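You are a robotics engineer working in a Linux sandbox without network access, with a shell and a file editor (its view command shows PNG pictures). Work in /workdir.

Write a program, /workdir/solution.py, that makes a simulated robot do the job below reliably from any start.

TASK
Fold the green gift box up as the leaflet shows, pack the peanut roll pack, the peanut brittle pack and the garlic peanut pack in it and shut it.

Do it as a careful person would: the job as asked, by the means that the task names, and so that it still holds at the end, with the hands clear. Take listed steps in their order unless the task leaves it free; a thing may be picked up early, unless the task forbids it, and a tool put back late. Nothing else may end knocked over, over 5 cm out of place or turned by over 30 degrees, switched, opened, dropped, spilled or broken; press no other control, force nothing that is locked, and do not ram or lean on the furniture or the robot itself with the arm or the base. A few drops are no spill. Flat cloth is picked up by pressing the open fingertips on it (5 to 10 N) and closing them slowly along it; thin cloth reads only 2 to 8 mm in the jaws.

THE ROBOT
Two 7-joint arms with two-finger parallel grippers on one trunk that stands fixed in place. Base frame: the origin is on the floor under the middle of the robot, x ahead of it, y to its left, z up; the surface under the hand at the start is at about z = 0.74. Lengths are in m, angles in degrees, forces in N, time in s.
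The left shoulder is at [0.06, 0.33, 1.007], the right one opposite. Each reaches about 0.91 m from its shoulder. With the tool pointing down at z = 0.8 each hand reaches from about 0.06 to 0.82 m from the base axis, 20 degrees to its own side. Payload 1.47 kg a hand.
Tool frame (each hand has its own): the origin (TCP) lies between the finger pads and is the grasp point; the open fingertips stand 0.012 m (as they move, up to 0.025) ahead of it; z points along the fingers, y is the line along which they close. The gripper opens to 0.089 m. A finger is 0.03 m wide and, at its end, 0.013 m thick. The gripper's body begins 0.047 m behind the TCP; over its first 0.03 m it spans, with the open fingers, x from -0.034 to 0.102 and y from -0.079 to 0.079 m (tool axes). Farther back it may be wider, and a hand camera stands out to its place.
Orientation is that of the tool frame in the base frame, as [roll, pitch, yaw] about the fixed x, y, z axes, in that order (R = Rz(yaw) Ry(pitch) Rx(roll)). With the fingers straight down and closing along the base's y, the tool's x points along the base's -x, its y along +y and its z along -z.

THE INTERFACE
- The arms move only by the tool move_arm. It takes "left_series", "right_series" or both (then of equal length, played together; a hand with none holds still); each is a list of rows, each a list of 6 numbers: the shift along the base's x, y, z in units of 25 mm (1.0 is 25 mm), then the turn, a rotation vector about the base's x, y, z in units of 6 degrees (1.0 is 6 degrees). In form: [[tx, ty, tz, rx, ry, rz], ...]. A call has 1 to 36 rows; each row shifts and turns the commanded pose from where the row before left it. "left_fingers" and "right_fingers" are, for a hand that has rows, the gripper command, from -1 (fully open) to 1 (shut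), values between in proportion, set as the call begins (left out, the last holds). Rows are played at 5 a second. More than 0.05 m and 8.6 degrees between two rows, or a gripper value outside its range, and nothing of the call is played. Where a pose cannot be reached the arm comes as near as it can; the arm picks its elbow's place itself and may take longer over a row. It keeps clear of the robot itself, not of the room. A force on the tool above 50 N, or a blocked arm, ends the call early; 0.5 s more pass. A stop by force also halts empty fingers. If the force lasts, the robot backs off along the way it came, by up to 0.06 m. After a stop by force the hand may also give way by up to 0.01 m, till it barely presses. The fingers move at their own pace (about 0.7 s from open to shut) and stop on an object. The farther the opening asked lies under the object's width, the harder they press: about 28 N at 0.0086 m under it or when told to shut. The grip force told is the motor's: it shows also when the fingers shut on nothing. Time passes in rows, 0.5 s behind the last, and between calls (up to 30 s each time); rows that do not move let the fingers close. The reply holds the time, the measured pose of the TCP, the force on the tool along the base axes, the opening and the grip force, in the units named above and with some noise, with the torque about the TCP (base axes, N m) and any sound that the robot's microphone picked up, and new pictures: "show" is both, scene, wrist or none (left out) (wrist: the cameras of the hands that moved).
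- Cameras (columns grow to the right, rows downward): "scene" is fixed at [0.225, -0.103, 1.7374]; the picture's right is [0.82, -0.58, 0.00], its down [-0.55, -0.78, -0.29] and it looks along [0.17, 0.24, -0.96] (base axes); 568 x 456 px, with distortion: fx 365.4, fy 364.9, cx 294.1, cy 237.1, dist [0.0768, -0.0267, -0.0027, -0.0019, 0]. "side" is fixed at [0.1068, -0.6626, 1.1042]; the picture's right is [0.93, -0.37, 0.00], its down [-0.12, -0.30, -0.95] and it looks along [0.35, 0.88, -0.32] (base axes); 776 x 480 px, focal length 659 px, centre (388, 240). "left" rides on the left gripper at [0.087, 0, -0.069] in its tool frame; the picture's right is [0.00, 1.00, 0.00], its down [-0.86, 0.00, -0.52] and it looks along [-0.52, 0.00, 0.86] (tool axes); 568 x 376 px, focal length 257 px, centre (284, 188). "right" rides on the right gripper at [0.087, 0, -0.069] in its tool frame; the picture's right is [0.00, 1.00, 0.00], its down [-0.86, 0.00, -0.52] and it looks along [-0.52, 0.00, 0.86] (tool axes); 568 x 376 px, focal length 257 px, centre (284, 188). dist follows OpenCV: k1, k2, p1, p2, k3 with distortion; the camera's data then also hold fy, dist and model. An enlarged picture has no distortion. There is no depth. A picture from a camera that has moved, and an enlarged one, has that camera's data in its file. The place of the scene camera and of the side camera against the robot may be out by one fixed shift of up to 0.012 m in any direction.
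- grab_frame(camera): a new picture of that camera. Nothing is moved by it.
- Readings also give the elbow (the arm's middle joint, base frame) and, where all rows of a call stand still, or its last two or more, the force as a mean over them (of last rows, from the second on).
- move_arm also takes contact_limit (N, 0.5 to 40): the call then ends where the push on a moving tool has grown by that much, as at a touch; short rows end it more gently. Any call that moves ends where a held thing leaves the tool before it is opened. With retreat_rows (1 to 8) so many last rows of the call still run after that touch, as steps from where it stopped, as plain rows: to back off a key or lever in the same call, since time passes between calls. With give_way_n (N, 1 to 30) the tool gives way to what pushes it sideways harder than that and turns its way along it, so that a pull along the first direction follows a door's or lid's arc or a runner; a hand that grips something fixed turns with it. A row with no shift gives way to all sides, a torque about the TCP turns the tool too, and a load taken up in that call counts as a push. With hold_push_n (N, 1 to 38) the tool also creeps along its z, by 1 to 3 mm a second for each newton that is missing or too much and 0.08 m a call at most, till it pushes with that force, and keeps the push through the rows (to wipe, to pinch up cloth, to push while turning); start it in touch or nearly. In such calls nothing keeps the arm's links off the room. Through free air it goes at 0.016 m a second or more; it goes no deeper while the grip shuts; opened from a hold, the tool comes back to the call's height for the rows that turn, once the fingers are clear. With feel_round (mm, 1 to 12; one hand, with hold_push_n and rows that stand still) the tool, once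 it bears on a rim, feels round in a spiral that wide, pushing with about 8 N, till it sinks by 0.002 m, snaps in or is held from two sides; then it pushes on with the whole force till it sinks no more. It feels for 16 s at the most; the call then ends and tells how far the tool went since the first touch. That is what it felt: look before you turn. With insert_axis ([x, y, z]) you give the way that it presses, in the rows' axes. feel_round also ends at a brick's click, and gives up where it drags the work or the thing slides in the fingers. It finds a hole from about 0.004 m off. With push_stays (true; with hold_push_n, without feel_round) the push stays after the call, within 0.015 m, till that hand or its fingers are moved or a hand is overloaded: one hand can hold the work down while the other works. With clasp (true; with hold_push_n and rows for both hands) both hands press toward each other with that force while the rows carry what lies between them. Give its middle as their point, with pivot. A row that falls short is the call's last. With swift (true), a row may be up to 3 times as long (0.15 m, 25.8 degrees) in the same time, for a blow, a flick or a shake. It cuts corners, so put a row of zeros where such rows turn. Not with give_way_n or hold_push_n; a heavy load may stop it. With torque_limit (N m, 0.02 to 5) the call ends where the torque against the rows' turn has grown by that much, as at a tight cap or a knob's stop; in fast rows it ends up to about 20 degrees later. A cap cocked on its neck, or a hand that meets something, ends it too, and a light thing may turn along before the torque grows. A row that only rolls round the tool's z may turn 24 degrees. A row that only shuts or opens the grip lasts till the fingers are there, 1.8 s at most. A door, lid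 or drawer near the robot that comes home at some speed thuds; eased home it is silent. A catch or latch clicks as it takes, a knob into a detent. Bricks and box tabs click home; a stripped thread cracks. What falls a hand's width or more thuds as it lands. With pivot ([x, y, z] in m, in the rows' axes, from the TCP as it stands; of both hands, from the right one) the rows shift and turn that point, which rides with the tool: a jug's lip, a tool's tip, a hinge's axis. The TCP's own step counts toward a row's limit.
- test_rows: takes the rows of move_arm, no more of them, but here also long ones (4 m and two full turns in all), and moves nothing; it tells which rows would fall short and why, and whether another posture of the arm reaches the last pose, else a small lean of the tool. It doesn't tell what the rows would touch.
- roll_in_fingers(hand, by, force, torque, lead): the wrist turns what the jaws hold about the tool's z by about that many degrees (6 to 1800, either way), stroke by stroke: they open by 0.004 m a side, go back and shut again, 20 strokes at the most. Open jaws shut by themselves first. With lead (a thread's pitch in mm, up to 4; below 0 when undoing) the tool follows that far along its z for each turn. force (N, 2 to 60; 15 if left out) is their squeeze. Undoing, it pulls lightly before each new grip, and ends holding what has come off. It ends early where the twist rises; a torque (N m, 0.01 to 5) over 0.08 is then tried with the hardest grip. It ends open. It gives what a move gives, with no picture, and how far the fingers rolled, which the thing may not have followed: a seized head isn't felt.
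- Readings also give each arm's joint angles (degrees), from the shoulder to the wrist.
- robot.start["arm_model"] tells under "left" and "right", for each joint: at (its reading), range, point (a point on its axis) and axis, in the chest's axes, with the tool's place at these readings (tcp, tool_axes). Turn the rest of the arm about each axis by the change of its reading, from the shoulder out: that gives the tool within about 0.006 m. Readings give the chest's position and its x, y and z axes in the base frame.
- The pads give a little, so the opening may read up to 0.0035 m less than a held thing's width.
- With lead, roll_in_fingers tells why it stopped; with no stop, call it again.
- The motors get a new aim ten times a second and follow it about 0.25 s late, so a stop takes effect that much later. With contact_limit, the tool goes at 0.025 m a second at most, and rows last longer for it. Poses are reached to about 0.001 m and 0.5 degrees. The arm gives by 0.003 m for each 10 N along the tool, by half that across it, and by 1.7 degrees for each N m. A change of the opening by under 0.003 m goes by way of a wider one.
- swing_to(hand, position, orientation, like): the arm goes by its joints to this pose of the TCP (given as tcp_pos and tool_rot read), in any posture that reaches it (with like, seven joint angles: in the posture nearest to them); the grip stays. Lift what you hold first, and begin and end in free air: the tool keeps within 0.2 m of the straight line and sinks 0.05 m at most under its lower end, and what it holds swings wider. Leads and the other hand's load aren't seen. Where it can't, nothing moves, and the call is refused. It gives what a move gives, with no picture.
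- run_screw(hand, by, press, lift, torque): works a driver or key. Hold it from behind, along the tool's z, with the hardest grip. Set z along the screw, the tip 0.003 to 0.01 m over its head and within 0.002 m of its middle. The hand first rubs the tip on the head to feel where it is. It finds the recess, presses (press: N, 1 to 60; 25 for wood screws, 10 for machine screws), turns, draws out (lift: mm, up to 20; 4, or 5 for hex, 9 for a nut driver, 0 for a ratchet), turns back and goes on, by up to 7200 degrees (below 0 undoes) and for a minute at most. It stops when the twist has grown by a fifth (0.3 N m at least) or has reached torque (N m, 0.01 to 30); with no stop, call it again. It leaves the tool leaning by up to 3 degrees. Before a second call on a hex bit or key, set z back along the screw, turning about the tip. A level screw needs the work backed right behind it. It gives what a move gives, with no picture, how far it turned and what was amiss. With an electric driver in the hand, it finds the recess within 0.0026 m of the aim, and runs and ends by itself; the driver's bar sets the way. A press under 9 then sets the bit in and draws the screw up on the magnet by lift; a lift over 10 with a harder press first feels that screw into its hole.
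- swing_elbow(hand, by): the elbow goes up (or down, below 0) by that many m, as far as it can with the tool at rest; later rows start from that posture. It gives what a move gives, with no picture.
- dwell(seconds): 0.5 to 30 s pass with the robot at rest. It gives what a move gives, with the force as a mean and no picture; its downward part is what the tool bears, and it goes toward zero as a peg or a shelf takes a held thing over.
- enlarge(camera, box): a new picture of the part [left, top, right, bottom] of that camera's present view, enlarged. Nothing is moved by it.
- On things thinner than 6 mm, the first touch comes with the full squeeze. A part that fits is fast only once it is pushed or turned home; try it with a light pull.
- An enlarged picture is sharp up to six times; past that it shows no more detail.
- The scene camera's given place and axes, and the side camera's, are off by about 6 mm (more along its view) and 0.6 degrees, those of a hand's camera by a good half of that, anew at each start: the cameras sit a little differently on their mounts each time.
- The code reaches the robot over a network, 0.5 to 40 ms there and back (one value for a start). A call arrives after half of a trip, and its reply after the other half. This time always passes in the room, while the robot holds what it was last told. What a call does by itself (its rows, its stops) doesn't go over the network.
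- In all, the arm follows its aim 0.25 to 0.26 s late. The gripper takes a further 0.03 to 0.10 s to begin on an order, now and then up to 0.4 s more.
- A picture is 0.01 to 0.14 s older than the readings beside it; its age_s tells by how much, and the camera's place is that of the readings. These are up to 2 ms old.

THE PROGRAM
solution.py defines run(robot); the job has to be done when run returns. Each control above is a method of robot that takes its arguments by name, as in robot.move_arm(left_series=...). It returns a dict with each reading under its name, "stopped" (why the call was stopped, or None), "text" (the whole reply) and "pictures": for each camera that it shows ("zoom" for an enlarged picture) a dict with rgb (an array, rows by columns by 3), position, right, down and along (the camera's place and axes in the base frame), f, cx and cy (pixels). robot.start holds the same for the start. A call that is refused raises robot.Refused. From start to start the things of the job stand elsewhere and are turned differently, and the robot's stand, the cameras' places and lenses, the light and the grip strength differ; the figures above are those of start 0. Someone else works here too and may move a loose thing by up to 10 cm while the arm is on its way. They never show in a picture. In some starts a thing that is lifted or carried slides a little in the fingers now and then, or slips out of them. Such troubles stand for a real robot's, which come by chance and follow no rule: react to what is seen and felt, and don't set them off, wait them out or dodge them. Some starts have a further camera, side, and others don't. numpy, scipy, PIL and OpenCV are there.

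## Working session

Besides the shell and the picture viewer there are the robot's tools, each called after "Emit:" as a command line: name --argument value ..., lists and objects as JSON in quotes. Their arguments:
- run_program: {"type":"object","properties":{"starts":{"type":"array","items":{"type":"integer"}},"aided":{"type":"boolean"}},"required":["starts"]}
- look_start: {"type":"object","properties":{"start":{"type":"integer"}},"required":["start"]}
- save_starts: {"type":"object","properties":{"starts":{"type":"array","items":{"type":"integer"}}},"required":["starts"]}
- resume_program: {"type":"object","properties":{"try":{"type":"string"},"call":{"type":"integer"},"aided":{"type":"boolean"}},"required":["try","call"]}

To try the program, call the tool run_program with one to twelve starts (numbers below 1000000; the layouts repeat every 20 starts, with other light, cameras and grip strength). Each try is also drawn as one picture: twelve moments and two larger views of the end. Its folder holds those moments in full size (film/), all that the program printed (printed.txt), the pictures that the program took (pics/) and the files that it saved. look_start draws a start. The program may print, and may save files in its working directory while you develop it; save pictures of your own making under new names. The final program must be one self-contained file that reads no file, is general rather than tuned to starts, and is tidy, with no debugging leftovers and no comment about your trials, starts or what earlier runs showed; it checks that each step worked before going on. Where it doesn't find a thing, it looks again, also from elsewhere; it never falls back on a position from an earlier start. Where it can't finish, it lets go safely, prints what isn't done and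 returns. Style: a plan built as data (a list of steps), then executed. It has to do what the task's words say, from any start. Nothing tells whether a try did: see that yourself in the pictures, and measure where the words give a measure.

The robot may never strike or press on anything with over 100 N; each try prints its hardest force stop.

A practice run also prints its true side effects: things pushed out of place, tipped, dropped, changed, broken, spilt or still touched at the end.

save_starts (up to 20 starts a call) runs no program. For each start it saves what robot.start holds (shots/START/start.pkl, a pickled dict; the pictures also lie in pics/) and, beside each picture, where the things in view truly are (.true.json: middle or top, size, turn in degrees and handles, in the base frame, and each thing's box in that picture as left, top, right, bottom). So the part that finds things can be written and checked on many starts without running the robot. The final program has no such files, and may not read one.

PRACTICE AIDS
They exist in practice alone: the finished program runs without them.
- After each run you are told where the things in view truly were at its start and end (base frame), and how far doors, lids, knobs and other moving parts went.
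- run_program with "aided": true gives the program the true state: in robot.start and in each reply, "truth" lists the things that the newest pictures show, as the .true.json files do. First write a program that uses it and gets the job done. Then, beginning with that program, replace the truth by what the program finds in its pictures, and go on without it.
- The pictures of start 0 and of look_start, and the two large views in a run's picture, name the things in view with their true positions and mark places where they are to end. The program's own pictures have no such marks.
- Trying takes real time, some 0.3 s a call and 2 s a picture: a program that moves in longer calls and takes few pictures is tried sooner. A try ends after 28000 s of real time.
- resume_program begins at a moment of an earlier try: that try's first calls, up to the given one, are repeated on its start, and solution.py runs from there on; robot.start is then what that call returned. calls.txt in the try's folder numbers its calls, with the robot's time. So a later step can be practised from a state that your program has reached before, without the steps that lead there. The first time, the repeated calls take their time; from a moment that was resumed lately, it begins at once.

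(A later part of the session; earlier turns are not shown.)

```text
truly, at the end (base frame, m): green gift box middle [0.48, 0.184, 0.741], turned -84.0 degrees; peanut roll pack middle [0.482, 0.238, 0.752], turned -176.0 degrees; green gift box inside top [0.483, 0.184, 0.742], turned -84.0 degrees; peanut brittle pack middle [0.484, 0.197, 0.752], turned 3.0 degrees; garlic peanut pack middle [0.492, 0.139, 0.752], turned 5.0 degrees; green gift box left wall top middle [0.471, 0.274, 0.798], turned to 86.6 degrees (shut 90.0, open 0.0); green gift box right wall top middle [0.488, 0.093, 0.798], turned to 85.3 degrees (shut 90.0, open 0.0); green gift box lid middle [0.479, 0.183, 0.796], turned to 91.0 degrees (shut 90.0, open 0.0); green gift box left back ear middle [0.5, 0.277, 0.767], turned to 89.5 degrees (shut 90.0, open 0.0); green gift box left lid wing middle [0.471, 0.268, 0.775], turned to 91.0 degrees (shut 90.0, open 0.0); green gift box front wall middle [0.426, 0.178, 0.769], turned to 89.0 degrees (shut 90.0, open 0.0); green gift box tuck flap middle [0.428, 0.179, 0.768], turned to 88.6 degrees (shut 90.0, open 0.0); green gift box right front ear middle [0.458, 0.09, 0.768], turned to 89.5 degrees (shut 90.0, open 0.0); green gift box left inner wall middle [0.471, 0.271, 0.77], turned to 92.7 degrees (shut 90.0, open 0.0); green gift box left outer wall middle [0.471, 0.277, 0.77], turned to 89.5 degrees (shut 90.0, open 0.0); green gift box right lid wing middle [0.487, 0.1, 0.775], turned to 93.0 degrees (shut 90.0, open 0.0)
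truly, parts that move: green gift box right outer wall turns from 90 (shut) to 0 (open) degrees: -0 at the start, -1.4 to 90.4 on the way, 89.6 at the end; green gift box back wall turns from 90 (shut) to 0 (open) degrees: -0 at the start, -0.1 to 149.4 on the way, 91.3 at the end; green gift box right back ear turns from 90 (shut) to 0 (open) degrees: 0 at the start, -11.7 to 148.2 on the way, 89.5 at the end; green gift box right wall top turns from 90 (shut) to 0 (open) degrees: 0 at the start, -2.9 to 87.8 on the way, 85.3 at the end; green gift box front wall turns from 90 (shut) to 0 (open) degrees: 0 at the start, 0 to 147.7 on the way, 89 at the end; green gift box right front ear turns from 90 (shut) to 0 (open) degrees: -0 at the start, -8.3 to 155.1 on the way, 89.5 at the end; green gift box right inner wall turns from 90 (shut) to 0 (open) degrees: 0 at the start, 0 to 132.5 on the way, 94.6 at the end; green gift box lid turns from 90 (shut) to 0 (open) degrees: -0 at the start, -56 to 91 on the way, 91 at the end
The box is folded, packed and shut.

start 1058: the program ran to its end; ended at 1129 s after 524 calls; force stops 0; side effects: none; picture: runs/078_start1058/film.png
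truly, at the start (base frame, m): green gift box middle [0.442, 0.178, 0.741], turned -114.0 degrees; peanut roll pack middle [0.439, -0.123, 0.754], turned -101.0 degrees; green gift box inside top [0.446, 0.177, 0.742], turned -114.0 degrees; peanut brittle pack middle [0.519, -0.142, 0.754], turned -104.0 degrees; garlic peanut pack middle [0.599, -0.161, 0.754], turned -107.0 degrees; snack tray middle [0.519, -0.142, 0.746], turned -103.0 degrees; green gift box right inner wall middle [0.369, 0.01, 0.741], turned to 0.0 degrees (shut 90.0, open 0.0); green gift box front wall middle [0.367, 0.211, 0.741], turned to 0.0 degrees (shut 90.0, open 0.0); green gift box right back ear middle [0.47, 0.041, 0.741], turned to 0.0 degrees (shut 90.0, open 0.0); green gift box right lid wing middle [0.551, 0.015, 0.741], turned to 0.0 degrees (shut 90.0, open 0.0); green gift box right wall top middle [0.381, 0.038, 0.741], turned to 0.0 degrees (shut 90.0, open 0.0); green gift box left front ear middle [0.414, 0.315, 0.741], turned to -0.0 degrees (shut 90.0, open 0.0); green gift box left outer wall middle [0.491, 0.29, 0.741], turned to -0.0 degrees (shut 90.0, open 0.0); green gift box back wall middle [0.518, 0.145, 0.741], turned to -0.0 degrees (shut 90.0, open 0.0); green gift box right outer wall middle [0.394, 0.066, 0.741], turned to -0.0 degrees (shut 90.0, open 0.0); green gift box right front ear middle [0.323, 0.105, 0.741], turned to -0.0 degrees (shut 90.0, open 0.0)
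truly, at the end (base frame, m): green gift box middle [0.492, 0.081, 0.741], turned -83.0 degrees; peanut roll pack middle [0.493, 0.137, 0.752], turned 5.0 degrees; green gift box inside top [0.496, 0.081, 0.742], turned -83.0 degrees; peanut brittle pack middle [0.497, 0.097, 0.752], turned 5.0 degrees; garlic peanut pack middle [0.501, 0.034, 0.752], turned 6.0 degrees; green gift box left wall top middle [0.482, 0.171, 0.798], turned to 86.5 degrees (shut 90.0, open 0.0); green gift box right wall top middle [0.503, -0.01, 0.798], turned to 84.9 degrees (shut 90.0, open 0.0); green gift box left back ear middle [0.514, 0.175, 0.769], turned to 89.4 degrees (shut 90.0, open 0.0); green gift box left lid wing middle [0.487, 0.166, 0.775], turned to 89.0 degrees (shut 90.0, open 0.0); green gift box lid middle [0.497, 0.081, 0.796], turned to 96.0 degrees (shut 90.0, open 0.0); green gift box front wall middle [0.438, 0.074, 0.769], turned to 87.4 degrees (shut 90.0, open 0.0); green gift box left inner wall middle [0.482, 0.168, 0.77], turned to 92.7 degrees (shut 90.0, open 0.0); green gift box left outer wall middle [0.482, 0.174, 0.77], turned to 89.5 degrees (shut 90.0, open 0.0); green gift box right front ear middle [0.471, -0.013, 0.769], turned to 89.5 degrees (shut 90.0, open 0.0); green gift box tuck flap middle [0.443, 0.075, 0.768], turned to 83.0 degrees (shut 90.0, open 0.0); green gift box right lid wing middle [0.506, -0.003, 0.775], turned to 91.1 degrees (shut 90.0, open 0.0)
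truly, parts that move: green gift box right inner wall turns from 90 (shut) to 0 (open) degrees: 0 at the start, 0 to 136.5 on the way, 95.2 at the end; green gift box front wall turns from 90 (shut) to 0 (open) degrees: 0 at the start, 0 to 148.4 on the way, 87.4 at the end; green gift box right back ear turns from 90 (shut) to 0 (open) degrees: 0 at the start, -11.3 to 151.1 on the way, 89.4 at the end; green gift box right lid wing turns from 90 (shut) to 0 (open) degrees: 0 at the start, 0 to 153.6 on the way, 91.1 at the end; green gift box right wall top turns from 90 (shut) to 0 (open) degrees: 0 at the start, -2.9 to 87.6 on the way, 84.9 at the end; green gift box left front ear turns from 90 (shut) to 0 (open) degrees: -0 at the start, -9 to 145.9 on the way, 89.4 at the end; green gift box left outer wall turns from 90 (shut) to 0 (open) degrees: -0 at the start, -0.1 to 92.9 on the way, 89.5 at the end; green gift box back wall turns from 90 (shut) to 0 (open) degrees: -0 at the start, -0.2 to 149.4 on the way, 86.3 at the end
The box is folded, packed and shut.

start 1059: the program ran to its end; ended at 1101 s after 505 calls; force stops 0; side effects: none; picture: runs/078_start1059/film.png
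truly, at the start (base frame, m): green gift box middle [0.452, 0.217, 0.741], turned -35.0 degrees; peanut roll pack middle [0.449, -0.182, 0.754], turned -17.0 degrees; green gift box inside top [0.454, 0.22, 0.742], turned -35.0 degrees; peanut brittle pack middle [0.476, -0.105, 0.754], turned -20.0 degrees; garlic peanut pack middle [0.502, -0.027, 0.754], turned -23.0 degrees; green gift box left outer wall middle [0.352, 0.286, 0.741], turned to -0.0 degrees (shut 90.0, open 0.0); green gift box front wall middle [0.406, 0.15, 0.741], turned to 0.0 degrees (shut 90.0, open 0.0); green gift box left front ear middle [0.312, 0.215, 0.741], turned to -0.0 degrees (shut 90.0, open 0.0); snack tray middle [0.476, -0.105, 0.746], turned -19.0 degrees; green gift box left wall top middle [0.326, 0.303, 0.741], turned to 0.0 degrees (shut 90.0, open 0.0); green gift box back wall middle [0.499, 0.284, 0.741], turned to -0.0 degrees (shut 90.0, open 0.0); green gift box left back ear middle [0.404, 0.348, 0.741], turned to 0.0 degrees (shut 90.0, open 0.0); green gift box left inner wall middle [0.301, 0.321, 0.741], turned to 0.0 degrees (shut 90.0, open 0.0); green gift box right outer wall middle [0.553, 0.147, 0.741], turned to -0.0 degrees (shut 90.0, open 0.0); green gift box right front ear middle [0.501, 0.086, 0.741], turned to -0.0 degrees (shut 90.0, open 0.0); green gift box lid middle [0.545, 0.351, 0.741], turned to -0.0 degrees (shut 90.0, open 0.0)
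truly, at the end (base frame, m): green gift box middle [0.481, 0.157, 0.741], turned -83.0 degrees; peanut roll pack middle [0.483, 0.216, 0.752], turned -176.0 degrees; green gift box inside top [0.485, 0.158, 0.742], turned -83.0 degrees; peanut brittle pack middle [0.488, 0.176, 0.752], turned 4.0 degrees; garlic peanut pack middle [0.495, 0.112, 0.752], turned 5.0 degrees; green gift box left wall top middle [0.469, 0.248, 0.798], turned to 86.4 degrees (shut 90.0, open 0.0); green gift box right wall top middle [0.492, 0.067, 0.798], turned to 85.9 degrees (shut 90.0, open 0.0); green gift box lid middle [0.486, 0.158, 0.796], turned to 96.2 degrees (shut 90.0, open 0.0); green gift box left back ear middle [0.501, 0.252, 0.769], turned to 89.4 degrees (shut 90.0, open 0.0); green gift box left lid wing middle [0.474, 0.243, 0.775], turned to 89.0 degrees (shut 90.0, open 0.0); green gift box front wall middle [0.427, 0.151, 0.769], turned to 89.3 degrees (shut 90.0, open 0.0); green gift box tuck flap middle [0.432, 0.151, 0.768], turned to 82.9 degrees (shut 90.0, open 0.0); green gift box left inner wall middle [0.469, 0.245, 0.77], turned to 92.9 degrees (shut 90.0, open 0.0); green gift box left outer wall middle [0.469, 0.25, 0.77], turned to 89.5 degrees (shut 90.0, open 0.0); green gift box right front ear middle [0.462, 0.063, 0.768], turned to 89.5 degrees (shut 90.0, open 0.0); green gift box right lid wing middle [0.496, 0.073, 0.775], turned to 88.5 degrees (shut 90.0, open 0.0)
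truly, parts that move: green gift box left outer wall turns from 90 (shut) to 0 (open) degrees: -0 at the start, -0.1 to 92.9 on the way, 89.5 at the end; green gift box front wall turns from 90 (shut) to 0 (open) degrees: 0 at the start, 0 to 148.5 on the way, 89.3 at the end; green gift box left front ear turns from 90 (shut) to 0 (open) degrees: -0 at the start, -9.3 to 150.4 on the way, 89.5 at the end; green gift box left wall top turns from 90 (shut) to 0 (open) degrees: 0 at the start, -3 to 88 on the way, 86.4 at the end; green gift box back wall turns from 90 (shut) to 0 (open) degrees: -0 at the start, -0.1 to 149.6 on the way, 86.1 at the end; green gift box left back ear turns from 90 (shut) to 0 (open) degrees: 0 at the start, -11.8 to 142.5 on the way, 89.4 at the end; green gift box left inner wall turns from 90 (shut) to 0 (open) degrees: 0 at the start, 0 to 139.7 on the way, 92.9 at the end; green gift box right outer wall turns from 90 (shut) to 0 (open) degrees: -0 at the start, -2 to 90.5 on the way, 89.6 at the end
The box is folded, packed and shut.

start 271828: the program ran to its end; ended at 1039 s after 474 calls; force stops 0; side effects: none; picture: runs/078_start271828/film.png
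truly, at the start (base frame, m): green gift box middle [0.563, 0.14, 0.741], turned -26.0 degrees; peanut roll pack middle [0.61, -0.249, 0.754], turned 152.0 degrees; green gift box inside top [0.564, 0.144, 0.742], turned -26.0 degrees; peanut brittle pack middle [0.569, -0.32, 0.754], turned 149.0 degrees; garlic peanut pack middle [0.527, -0.391, 0.754], turned 146.0 degrees; green gift box left front ear middle [0.425, 0.118, 0.741], turned to -0.0 degrees (shut 90.0, open 0.0); green gift box front wall middle [0.527, 0.067, 0.741], turned to 0.0 degrees (shut 90.0, open 0.0); green gift box left outer wall middle [0.453, 0.194, 0.741], turned to -0.0 degrees (shut 90.0, open 0.0); green gift box left wall top middle [0.426, 0.207, 0.741], turned to 0.0 degrees (shut 90.0, open 0.0); green gift box left inner wall middle [0.398, 0.221, 0.741], turned to 0.0 degrees (shut 90.0, open 0.0); green gift box left back ear middle [0.496, 0.263, 0.741], turned to 0.0 degrees (shut 90.0, open 0.0); green gift box back wall middle [0.599, 0.214, 0.741], turned to -0.0 degrees (shut 90.0, open 0.0); green gift box right front ear middle [0.63, 0.017, 0.741], turned to -0.0 degrees (shut 90.0, open 0.0); green gift box right outer wall middle [0.672, 0.086, 0.741], turned to -0.0 degrees (shut 90.0, open 0.0); green gift box left lid wing middle [0.54, 0.334, 0.741], turned to 0.0 degrees (shut 90.0, open 0.0); green gift box right wall top middle [0.7, 0.072, 0.741], turned to 0.0 degrees (shut 90.0, open 0.0)
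truly, at the end (base frame, m): green gift box middle [0.468, 0.052, 0.741], turned -83.0 degrees; peanut roll pack middle [0.464, 0.105, 0.752], turned -173.0 degrees; green gift box inside top [0.472, 0.053, 0.742], turned -83.0 degrees; peanut brittle pack middle [0.47, 0.065, 0.752], turned -173.0 degrees; garlic peanut pack middle [0.482, 0.009, 0.752], turned -175.0 degrees; green gift box left wall top middle [0.457, 0.143, 0.798], turned to 87.0 degrees (shut 90.0, open 0.0); green gift box right wall top middle [0.479, -0.038, 0.798], turned to 85.0 degrees (shut 90.0, open 0.0); green gift box lid middle [0.475, 0.053, 0.799], turned to 94.5 degrees (shut 90.0, open 0.0); green gift box left back ear middle [0.49, 0.147, 0.77], turned to 89.4 degrees (shut 90.0, open 0.0); green gift box tuck flap middle [0.42, 0.047, 0.775], turned to 83.5 degrees (shut 90.0, open 0.0); green gift box left lid wing middle [0.463, 0.137, 0.778], turned to 90.6 degrees (shut 90.0, open 0.0); green gift box right front ear middle [0.446, -0.042, 0.77], turned to 89.4 degrees (shut 90.0, open 0.0); green gift box front wall middle [0.412, 0.046, 0.769], turned to 83.7 degrees (shut 90.0, open 0.0); green gift box left inner wall middle [0.458, 0.14, 0.77], turned to 92.3 degrees (shut 90.0, open 0.0); green gift box left outer wall middle [0.457, 0.145, 0.77], turned to 89.5 degrees (shut 90.0, open 0.0); green gift box right lid wing middle [0.483, -0.031, 0.778], turned to 91.4 degrees (shut 90.0, open 0.0)
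truly, parts that move: green gift box left front ear turns from 90 (shut) to 0 (open) degrees: -0 at the start, -9.4 to 142.8 on the way, 89.4 at the end; green gift box front wall turns from 90 (shut) to 0 (open) degrees: 0 at the start, 0 to 148.7 on the way, 83.7 at the end; green gift box left outer wall turns from 90 (shut) to 0 (open) degrees: -0 at the start, -0.1 to 93.5 on the way, 89.5 at the end; green gift box left wall top turns from 90 (shut) to 0 (open) degrees: 0 at the start, -3 to 88.6 on the way, 87 at the end; green gift box left inner wall turns from 90 (shut) to 0 (open) degrees: 0 at the start, 0 to 138.3 on the way, 92.3 at the end; green gift box left back ear turns from 90 (shut) to 0 (open) degrees: 0 at the start, -11.1 to 149.8 on the way, 89.4 at the end; green gift box back wall turns from 90 (shut) to 0 (open) degrees: -0 at the start, -0 to 149 on the way, 84.2 at the end; green gift box right front ear turns from 90 (shut) to 0 (open) degrees: -0 at the start, -9.4 to 163.7 on the way, 89.4 at the end
The box is folded, packed and shut.

start 314165: the program ran to its end; ended at 1094 s after 508 calls; force stops 0; side effects: none; picture: runs/078_start314165/film.png
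truly, at the start (base frame, m): green gift box middle [0.468, 0.118, 0.741], turned -73.0 degrees; peanut roll pack middle [0.457, -0.369, 0.754], turned -22.0 degrees; green gift box inside top [0.472, 0.119, 0.742], turned -73.0 degrees; peanut brittle pack middle [0.491, -0.294, 0.754], turned -25.0 degrees; garlic peanut pack middle [0.524, -0.219, 0.754], turned -28.0 degrees; green gift box front wall middle [0.39, 0.095, 0.741], turned to 0.0 degrees (shut 90.0, open 0.0); green gift box right front ear middle [0.423, -0.014, 0.741], turned to -0.0 degrees (shut 90.0, open 0.0); snack tray middle [0.491, -0.294, 0.746], turned -24.0 degrees; green gift box right outer wall middle [0.503, 0.001, 0.741], turned to -0.0 degrees (shut 90.0, open 0.0); green gift box right wall top middle [0.511, -0.028, 0.741], turned to 0.0 degrees (shut 90.0, open 0.0); green gift box left front ear middle [0.358, 0.205, 0.741], turned to -0.0 degrees (shut 90.0, open 0.0); green gift box right inner wall middle [0.52, -0.057, 0.741], turned to 0.0 degrees (shut 90.0, open 0.0); green gift box back wall middle [0.547, 0.141, 0.741], turned to -0.0 degrees (shut 90.0, open 0.0); green gift box left outer wall middle [0.433, 0.235, 0.741], turned to -0.0 degrees (shut 90.0, open 0.0); green gift box right back ear middle [0.577, 0.031, 0.741], turned to 0.0 degrees (shut 90.0, open 0.0); green gift box left wall top middle [0.424, 0.265, 0.741], turned to 0.0 degrees (shut 90.0, open 0.0)
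truly, at the end (base frame, m): green gift box middle [0.473, 0.066, 0.741], turned -85.0 degrees; peanut roll pack middle [0.477, 0.12, 0.752], turned -176.0 degrees; green gift box inside top [0.477, 0.066, 0.742], turned -85.0 degrees; peanut brittle pack middle [0.481, 0.08, 0.752], turned 4.0 degrees; garlic peanut pack middle [0.487, 0.019, 0.752], turned 5.0 degrees; green gift box left wall top middle [0.465, 0.157, 0.798], turned to 86.3 degrees (shut 90.0, open 0.0); green gift box right wall top middle [0.481, -0.025, 0.798], turned to 84.9 degrees (shut 90.0, open 0.0); green gift box left back ear middle [0.497, 0.159, 0.77], turned to 89.4 degrees (shut 90.0, open 0.0); green gift box lid middle [0.479, 0.066, 0.798], turned to 95.1 degrees (shut 90.0, open 0.0); green gift box left lid wing middle [0.47, 0.151, 0.777], turned to 89.5 degrees (shut 90.0, open 0.0); green gift box tuck flap middle [0.424, 0.061, 0.772], turned to 83.4 degrees (shut 90.0, open 0.0); green gift box right front ear middle [0.449, -0.028, 0.77], turned to 89.4 degrees (shut 90.0, open 0.0); green gift box front wall middle [0.417, 0.061, 0.769], turned to 85.1 degrees (shut 90.0, open 0.0); green gift box left inner wall middle [0.465, 0.154, 0.77], turned to 93.0 degrees (shut 90.0, open 0.0); green gift box left outer wall middle [0.464, 0.159, 0.77], turned to 89.5 degrees (shut 90.0, open 0.0); green gift box right lid wing middle [0.485, -0.019, 0.776], turned to 88.9 degrees (shut 90.0, open 0.0)
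truly, parts that move: green gift box front wall turns from 90 (shut) to 0 (open) degrees: 0 at the start, 0 to 149.2 on the way, 85.1 at the end; green gift box right front ear turns from 90 (shut) to 0 (open) degrees: -0 at the start, -9.4 to 145 on the way, 89.4 at the end; green gift box right outer wall turns from 90 (shut) to 0 (open) degrees: -0 at the start, -2 to 90.4 on the way, 89.5 at the end; green gift box right wall top turns from 90 (shut) to 0 (open) degrees: 0 at the start, -3 to 87.5 on the way, 84.9 at the end; green gift box left front ear turns from 90 (shut) to 0 (open) degrees: -0 at the start, -9.4 to 150.1 on the way, 89.4 at the end; green gift box right inner wall turns from 90 (shut) to 0 (open) degrees: 0 at the start, 0 to 129.3 on the way, 95.1 at the end; green gift box back wall turns from 90 (shut) to 0 (open) degrees: -0 at the start, -0.2 to 148.6 on the way, 84.9 at the end; green gift box left outer wall turns from 90 (shut) to 0 (open) degrees: -0 at the start, -0.1 to 92.7 on the way, 89.5 at the end
The box is folded, packed and shut.

start 577213: the program ran to its end; ended at 1148 s after 527 calls; force stops 0; side effects: none; picture: runs/078_start577213/film.png
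truly, at the start (base frame, m): green gift box middle [0.382, -0.005, 0.741], turned -121.0 degrees; peanut roll pack middle [0.512, -0.275, 0.755], turned 113.0 degrees; green gift box inside top [0.385, -0.007, 0.742], turned -121.0 degrees; peanut brittle pack middle [0.435, -0.304, 0.755], turned 110.0 degrees; garlic peanut pack middle [0.358, -0.333, 0.755], turned 107.0 degrees; snack tray middle [0.435, -0.304, 0.747], turned 111.0 degrees; green gift box back wall middle [0.452, -0.048, 0.741], turned to 0.0 degrees (shut 90.0, open 0.0); green gift box lid middle [0.521, -0.09, 0.741], turned to -0.1 degrees (shut 90.0, open 0.0); green gift box left back ear middle [0.51, 0.051, 0.741], turned to -0.0 degrees (shut 90.0, open 0.0); green gift box left lid wing middle [0.577, 0.0, 0.741], turned to -0.0 degrees (shut 90.0, open 0.0); green gift box tuck flap middle [0.587, -0.13, 0.741], turned to 0.0 degrees (shut 90.0, open 0.0); green gift box left outer wall middle [0.445, 0.099, 0.741], turned to 0.0 degrees (shut 90.0, open 0.0); green gift box right lid wing middle [0.467, -0.181, 0.741], turned to -0.1 degrees (shut 90.0, open 0.0); green gift box left wall top middle [0.461, 0.126, 0.741], turned to 0.0 degrees (shut 90.0, open 0.0); green gift box right back ear middle [0.391, -0.144, 0.741], turned to -0.0 degrees (shut 90.0, open 0.0); large pastry sheet middle [0.694, -0.37, 0.756]
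truly, at the end (base frame, m): green gift box middle [0.464, 0.042, 0.741], turned -83.0 degrees; peanut roll pack middle [0.462, 0.093, 0.752], turned -173.0 degrees; green gift box inside top [0.468, 0.042, 0.742], turned -83.0 degrees; peanut brittle pack middle [0.467, 0.053, 0.752], turned 7.0 degrees; garlic peanut pack middle [0.473, -0.004, 0.752], turned 3.0 degrees; green gift box left wall top middle [0.454, 0.132, 0.798], turned to 87.1 degrees (shut 90.0, open 0.0); green gift box right wall top middle [0.475, -0.049, 0.798], turned to 84.5 degrees (shut 90.0, open 0.0); green gift box left back ear middle [0.486, 0.136, 0.77], turned to 89.4 degrees (shut 90.0, open 0.0); green gift box left lid wing middle [0.459, 0.126, 0.776], turned to 92.8 degrees (shut 90.0, open 0.0); green gift box lid middle [0.47, 0.042, 0.798], turned to 95.2 degrees (shut 90.0, open 0.0); green gift box tuck flap middle [0.416, 0.036, 0.772], turned to 83.4 degrees (shut 90.0, open 0.0); green gift box left inner wall middle [0.454, 0.13, 0.77], turned to 92.2 degrees (shut 90.0, open 0.0); green gift box left outer wall middle [0.453, 0.135, 0.77], turned to 89.5 degrees (shut 90.0, open 0.0); green gift box front wall middle [0.409, 0.035, 0.769], turned to 84.9 degrees (shut 90.0, open 0.0); green gift box right front ear middle [0.443, -0.053, 0.77], turned to 89.4 degrees (shut 90.0, open 0.0); green gift box right lid wing middle [0.479, -0.042, 0.776], turned to 89.8 degrees (shut 90.0, open 0.0)
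truly, parts that move: green gift box back wall turns from 90 (shut) to 0 (open) degrees: 0 at the start, -0.1 to 149.3 on the way, 85.1 at the end; green gift box lid turns from 90 (shut) to 0 (open) degrees: -0.1 at the start, -55.1 to 97.2 on the way, 95.2 at the end; green gift box left back ear turns from 90 (shut) to 0 (open) degrees: -0 at the start, -11.4 to 144.9 on the way, 89.4 at the end; green gift box left lid wing turns from 90 (shut) to 0 (open) degrees: -0 at the start, -1.2 to 155.8 on the way, 92.8 at the end; green gift box tuck flap turns from 90 (shut) to 0 (open) degrees: 0 at the start, -30.3 to 134 on the way, 83.4 at the end; green gift box left outer wall turns from 90 (shut) to 0 (open) degrees: 0 at the start, -0.1 to 92.6 on the way, 89.5 at the end; green gift box right lid wing turns from 90 (shut) to 0 (open) degrees: -0.1 at the start, -0.1 to 153.2 on the way, 89.8 at the end; green gift box left wall top turns from 90 (shut) to 0 (open) degrees: 0 at the start, -2.9 to 88.7 on the way, 87.1 at the end
The box is folded, packed and shut.

start 866037: the program ran to its end; ended at 1136 s after 535 calls; force stops 0; side effects: none; picture: runs/078_start866037/film.png
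truly, at the start (base frame, m): green gift box middle [0.363, 0.29, 0.741], turned -78.0 degrees; peanut roll pack middle [0.455, -0.16, 0.754], turned -3.0 degrees; green gift box inside top [0.367, 0.291, 0.742], turned -78.0 degrees; peanut brittle pack middle [0.463, -0.079, 0.754], turned -6.0 degrees; garlic peanut pack middle [0.471, 0.003, 0.754], turned -9.0 degrees; snack tray middle [0.463, -0.079, 0.746], turned -5.0 degrees; green gift box left back ear middle [0.419, 0.418, 0.741], turned to 0.0 degrees (shut 90.0, open 0.0); green gift box back wall middle [0.443, 0.307, 0.741], turned to -0.0 degrees (shut 90.0, open 0.0); green gift box left outer wall middle [0.338, 0.41, 0.741], turned to -0.0 degrees (shut 90.0, open 0.0); green gift box left lid wing middle [0.502, 0.427, 0.741], turned to 0.0 degrees (shut 90.0, open 0.0); green gift box left wall top middle [0.332, 0.44, 0.741], turned to 0.0 degrees (shut 90.0, open 0.0); green gift box lid middle [0.522, 0.323, 0.741], turned to -0.0 degrees (shut 90.0, open 0.0); green gift box left inner wall middle [0.326, 0.469, 0.741], turned to 0.0 degrees (shut 90.0, open 0.0); green gift box left front ear middle [0.261, 0.386, 0.741], turned to -0.0 degrees (shut 90.0, open 0.0); green gift box front wall middle [0.283, 0.274, 0.741], turned to 0.0 degrees (shut 90.0, open 0.0); green gift box right inner wall middle [0.4, 0.111, 0.741], turned to 0.0 degrees (shut 90.0, open 0.0)
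truly, at the end (base frame, m): green gift box middle [0.498, 0.191, 0.741], turned -82.0 degrees; peanut roll pack middle [0.5, 0.247, 0.752], turned 6.0 degrees; green gift box inside top [0.502, 0.192, 0.742], turned -82.0 degrees; peanut brittle pack middle [0.503, 0.206, 0.752], turned 6.0 degrees; garlic peanut pack middle [0.512, 0.147, 0.752], turned 6.0 degrees; green gift box left wall top middle [0.486, 0.282, 0.798], turned to 88.0 degrees (shut 90.0, open 0.0); green gift box right wall top middle [0.511, 0.101, 0.798], turned to 85.2 degrees (shut 90.0, open 0.0); green gift box left back ear middle [0.517, 0.286, 0.769], turned to 89.4 degrees (shut 90.0, open 0.0); green gift box lid middle [0.503, 0.192, 0.796], turned to 95.7 degrees (shut 90.0, open 0.0); green gift box left lid wing middle [0.491, 0.275, 0.775], turned to 91.7 degrees (shut 90.0, open 0.0); green gift box front wall middle [0.444, 0.184, 0.769], turned to 87.6 degrees (shut 90.0, open 0.0); green gift box tuck flap middle [0.449, 0.184, 0.768], turned to 83.4 degrees (shut 90.0, open 0.0); green gift box right front ear middle [0.48, 0.097, 0.769], turned to 89.5 degrees (shut 90.0, open 0.0); green gift box left inner wall middle [0.486, 0.279, 0.77], turned to 91.3 degrees (shut 90.0, open 0.0); green gift box left outer wall middle [0.485, 0.284, 0.77], turned to 89.5 degrees (shut 90.0, open 0.0); green gift box right lid wing middle [0.514, 0.108, 0.775], turned to 89.9 degrees (shut 90.0, open 0.0)
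truly, parts that move: green gift box left back ear turns from 90 (shut) to 0 (open) degrees: 0 at the start, -10.2 to 155.1 on the way, 89.4 at the end; green gift box back wall turns from 90 (shut) to 0 (open) degrees: -0 at the start, -0.1 to 148.6 on the way, 86.6 at the end; green gift box left outer wall turns from 90 (shut) to 0 (open) degrees: -0 at the start, -0.2 to 93.3 on the way, 89.5 at the end; green gift box left lid wing turns from 90 (shut) to 0 (open) degrees: 0 at the start, -1 to 154.5 on the way, 91.7 at the end; green gift box left wall top turns from 90 (shut) to 0 (open) degrees: 0 at the start, -3.3 to 89.6 on the way, 88 at the end; green gift box lid turns from 90 (shut) to 0 (open) degrees: -0 at the start, -53.6 to 95.7 on the way, 95.7 at the end; green gift box left inner wall turns from 90 (shut) to 0 (open) degrees: 0 at the start, 0 to 138.8 on the way, 91.3 at the end; green gift box left front ear turns from 90 (shut) to 0 (open) degrees: -0 at the start, -9.3 to 152.1 on the way, 89.4 at the end
Trying to put the brittle pack in the box: the fingers do not pass round the brittle pack.
The box is folded, packed and shut.
```

```bash
cd /workdir && ls runs/078_start271828 runs/078_start271828/film && cat runs/078_start271828/printed.txt && tail -40 runs/078_start271828/calls.txt | cut -c1-220
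```

```text
runs/078_start271828:
calls.txt
film
film.png
pics
printed.txt
solution.py

runs/078_start271828/film:
00_0s.png
01_47s.png
02_90s.png
03_129s.png
04_184s.png
05_264s.png
06_332s.png
07_461s.png
08_643s.png
09_797s.png
10_934s.png
11_1039s.png
The box is folded, packed and shut.
435 938.6 s swing_to
436 941.1 s swing_to
437 941.2 s grab_frame
438 941.3 s grab_frame
439 944.1 s move_arm
440 946.2 s move_arm
441 947.8 s move_arm
442 949.4 s move_arm
443 955.4 s move_arm
444 956.5 s move_arm
445 958.5 s move_arm
446 959.6 s move_arm
447 961.2 s move_arm
448 963.5 s move_arm
449 966.2 s move_arm
450 970.4 s swing_to
451 970.5 s grab_frame
452 970.5 s grab_frame
453 973.1 s move_arm
454 975.3 s move_arm
455 976.8 s move_arm
456 978.0 s move_arm
457 981.3 s move_arm
458 984.5 s move_arm
459 985.4 s move_arm
460 988.0 s move_arm
461 990.5 s move_arm
462 992.1 s move_arm
463 993.1 s move_arm
464 994.7 s move_arm
465 995.7 s move_arm
466 996.6 s move_arm
467 999.4 s move_arm
468 1029.9 s dwell
469 1033.1 s move_arm
470 1035.4 s move_arm
471 1037.2 s move_arm
472 1038.6 s swing_to
473 1038.7 s grab_frame
474 1038.7 s grab_frame
```

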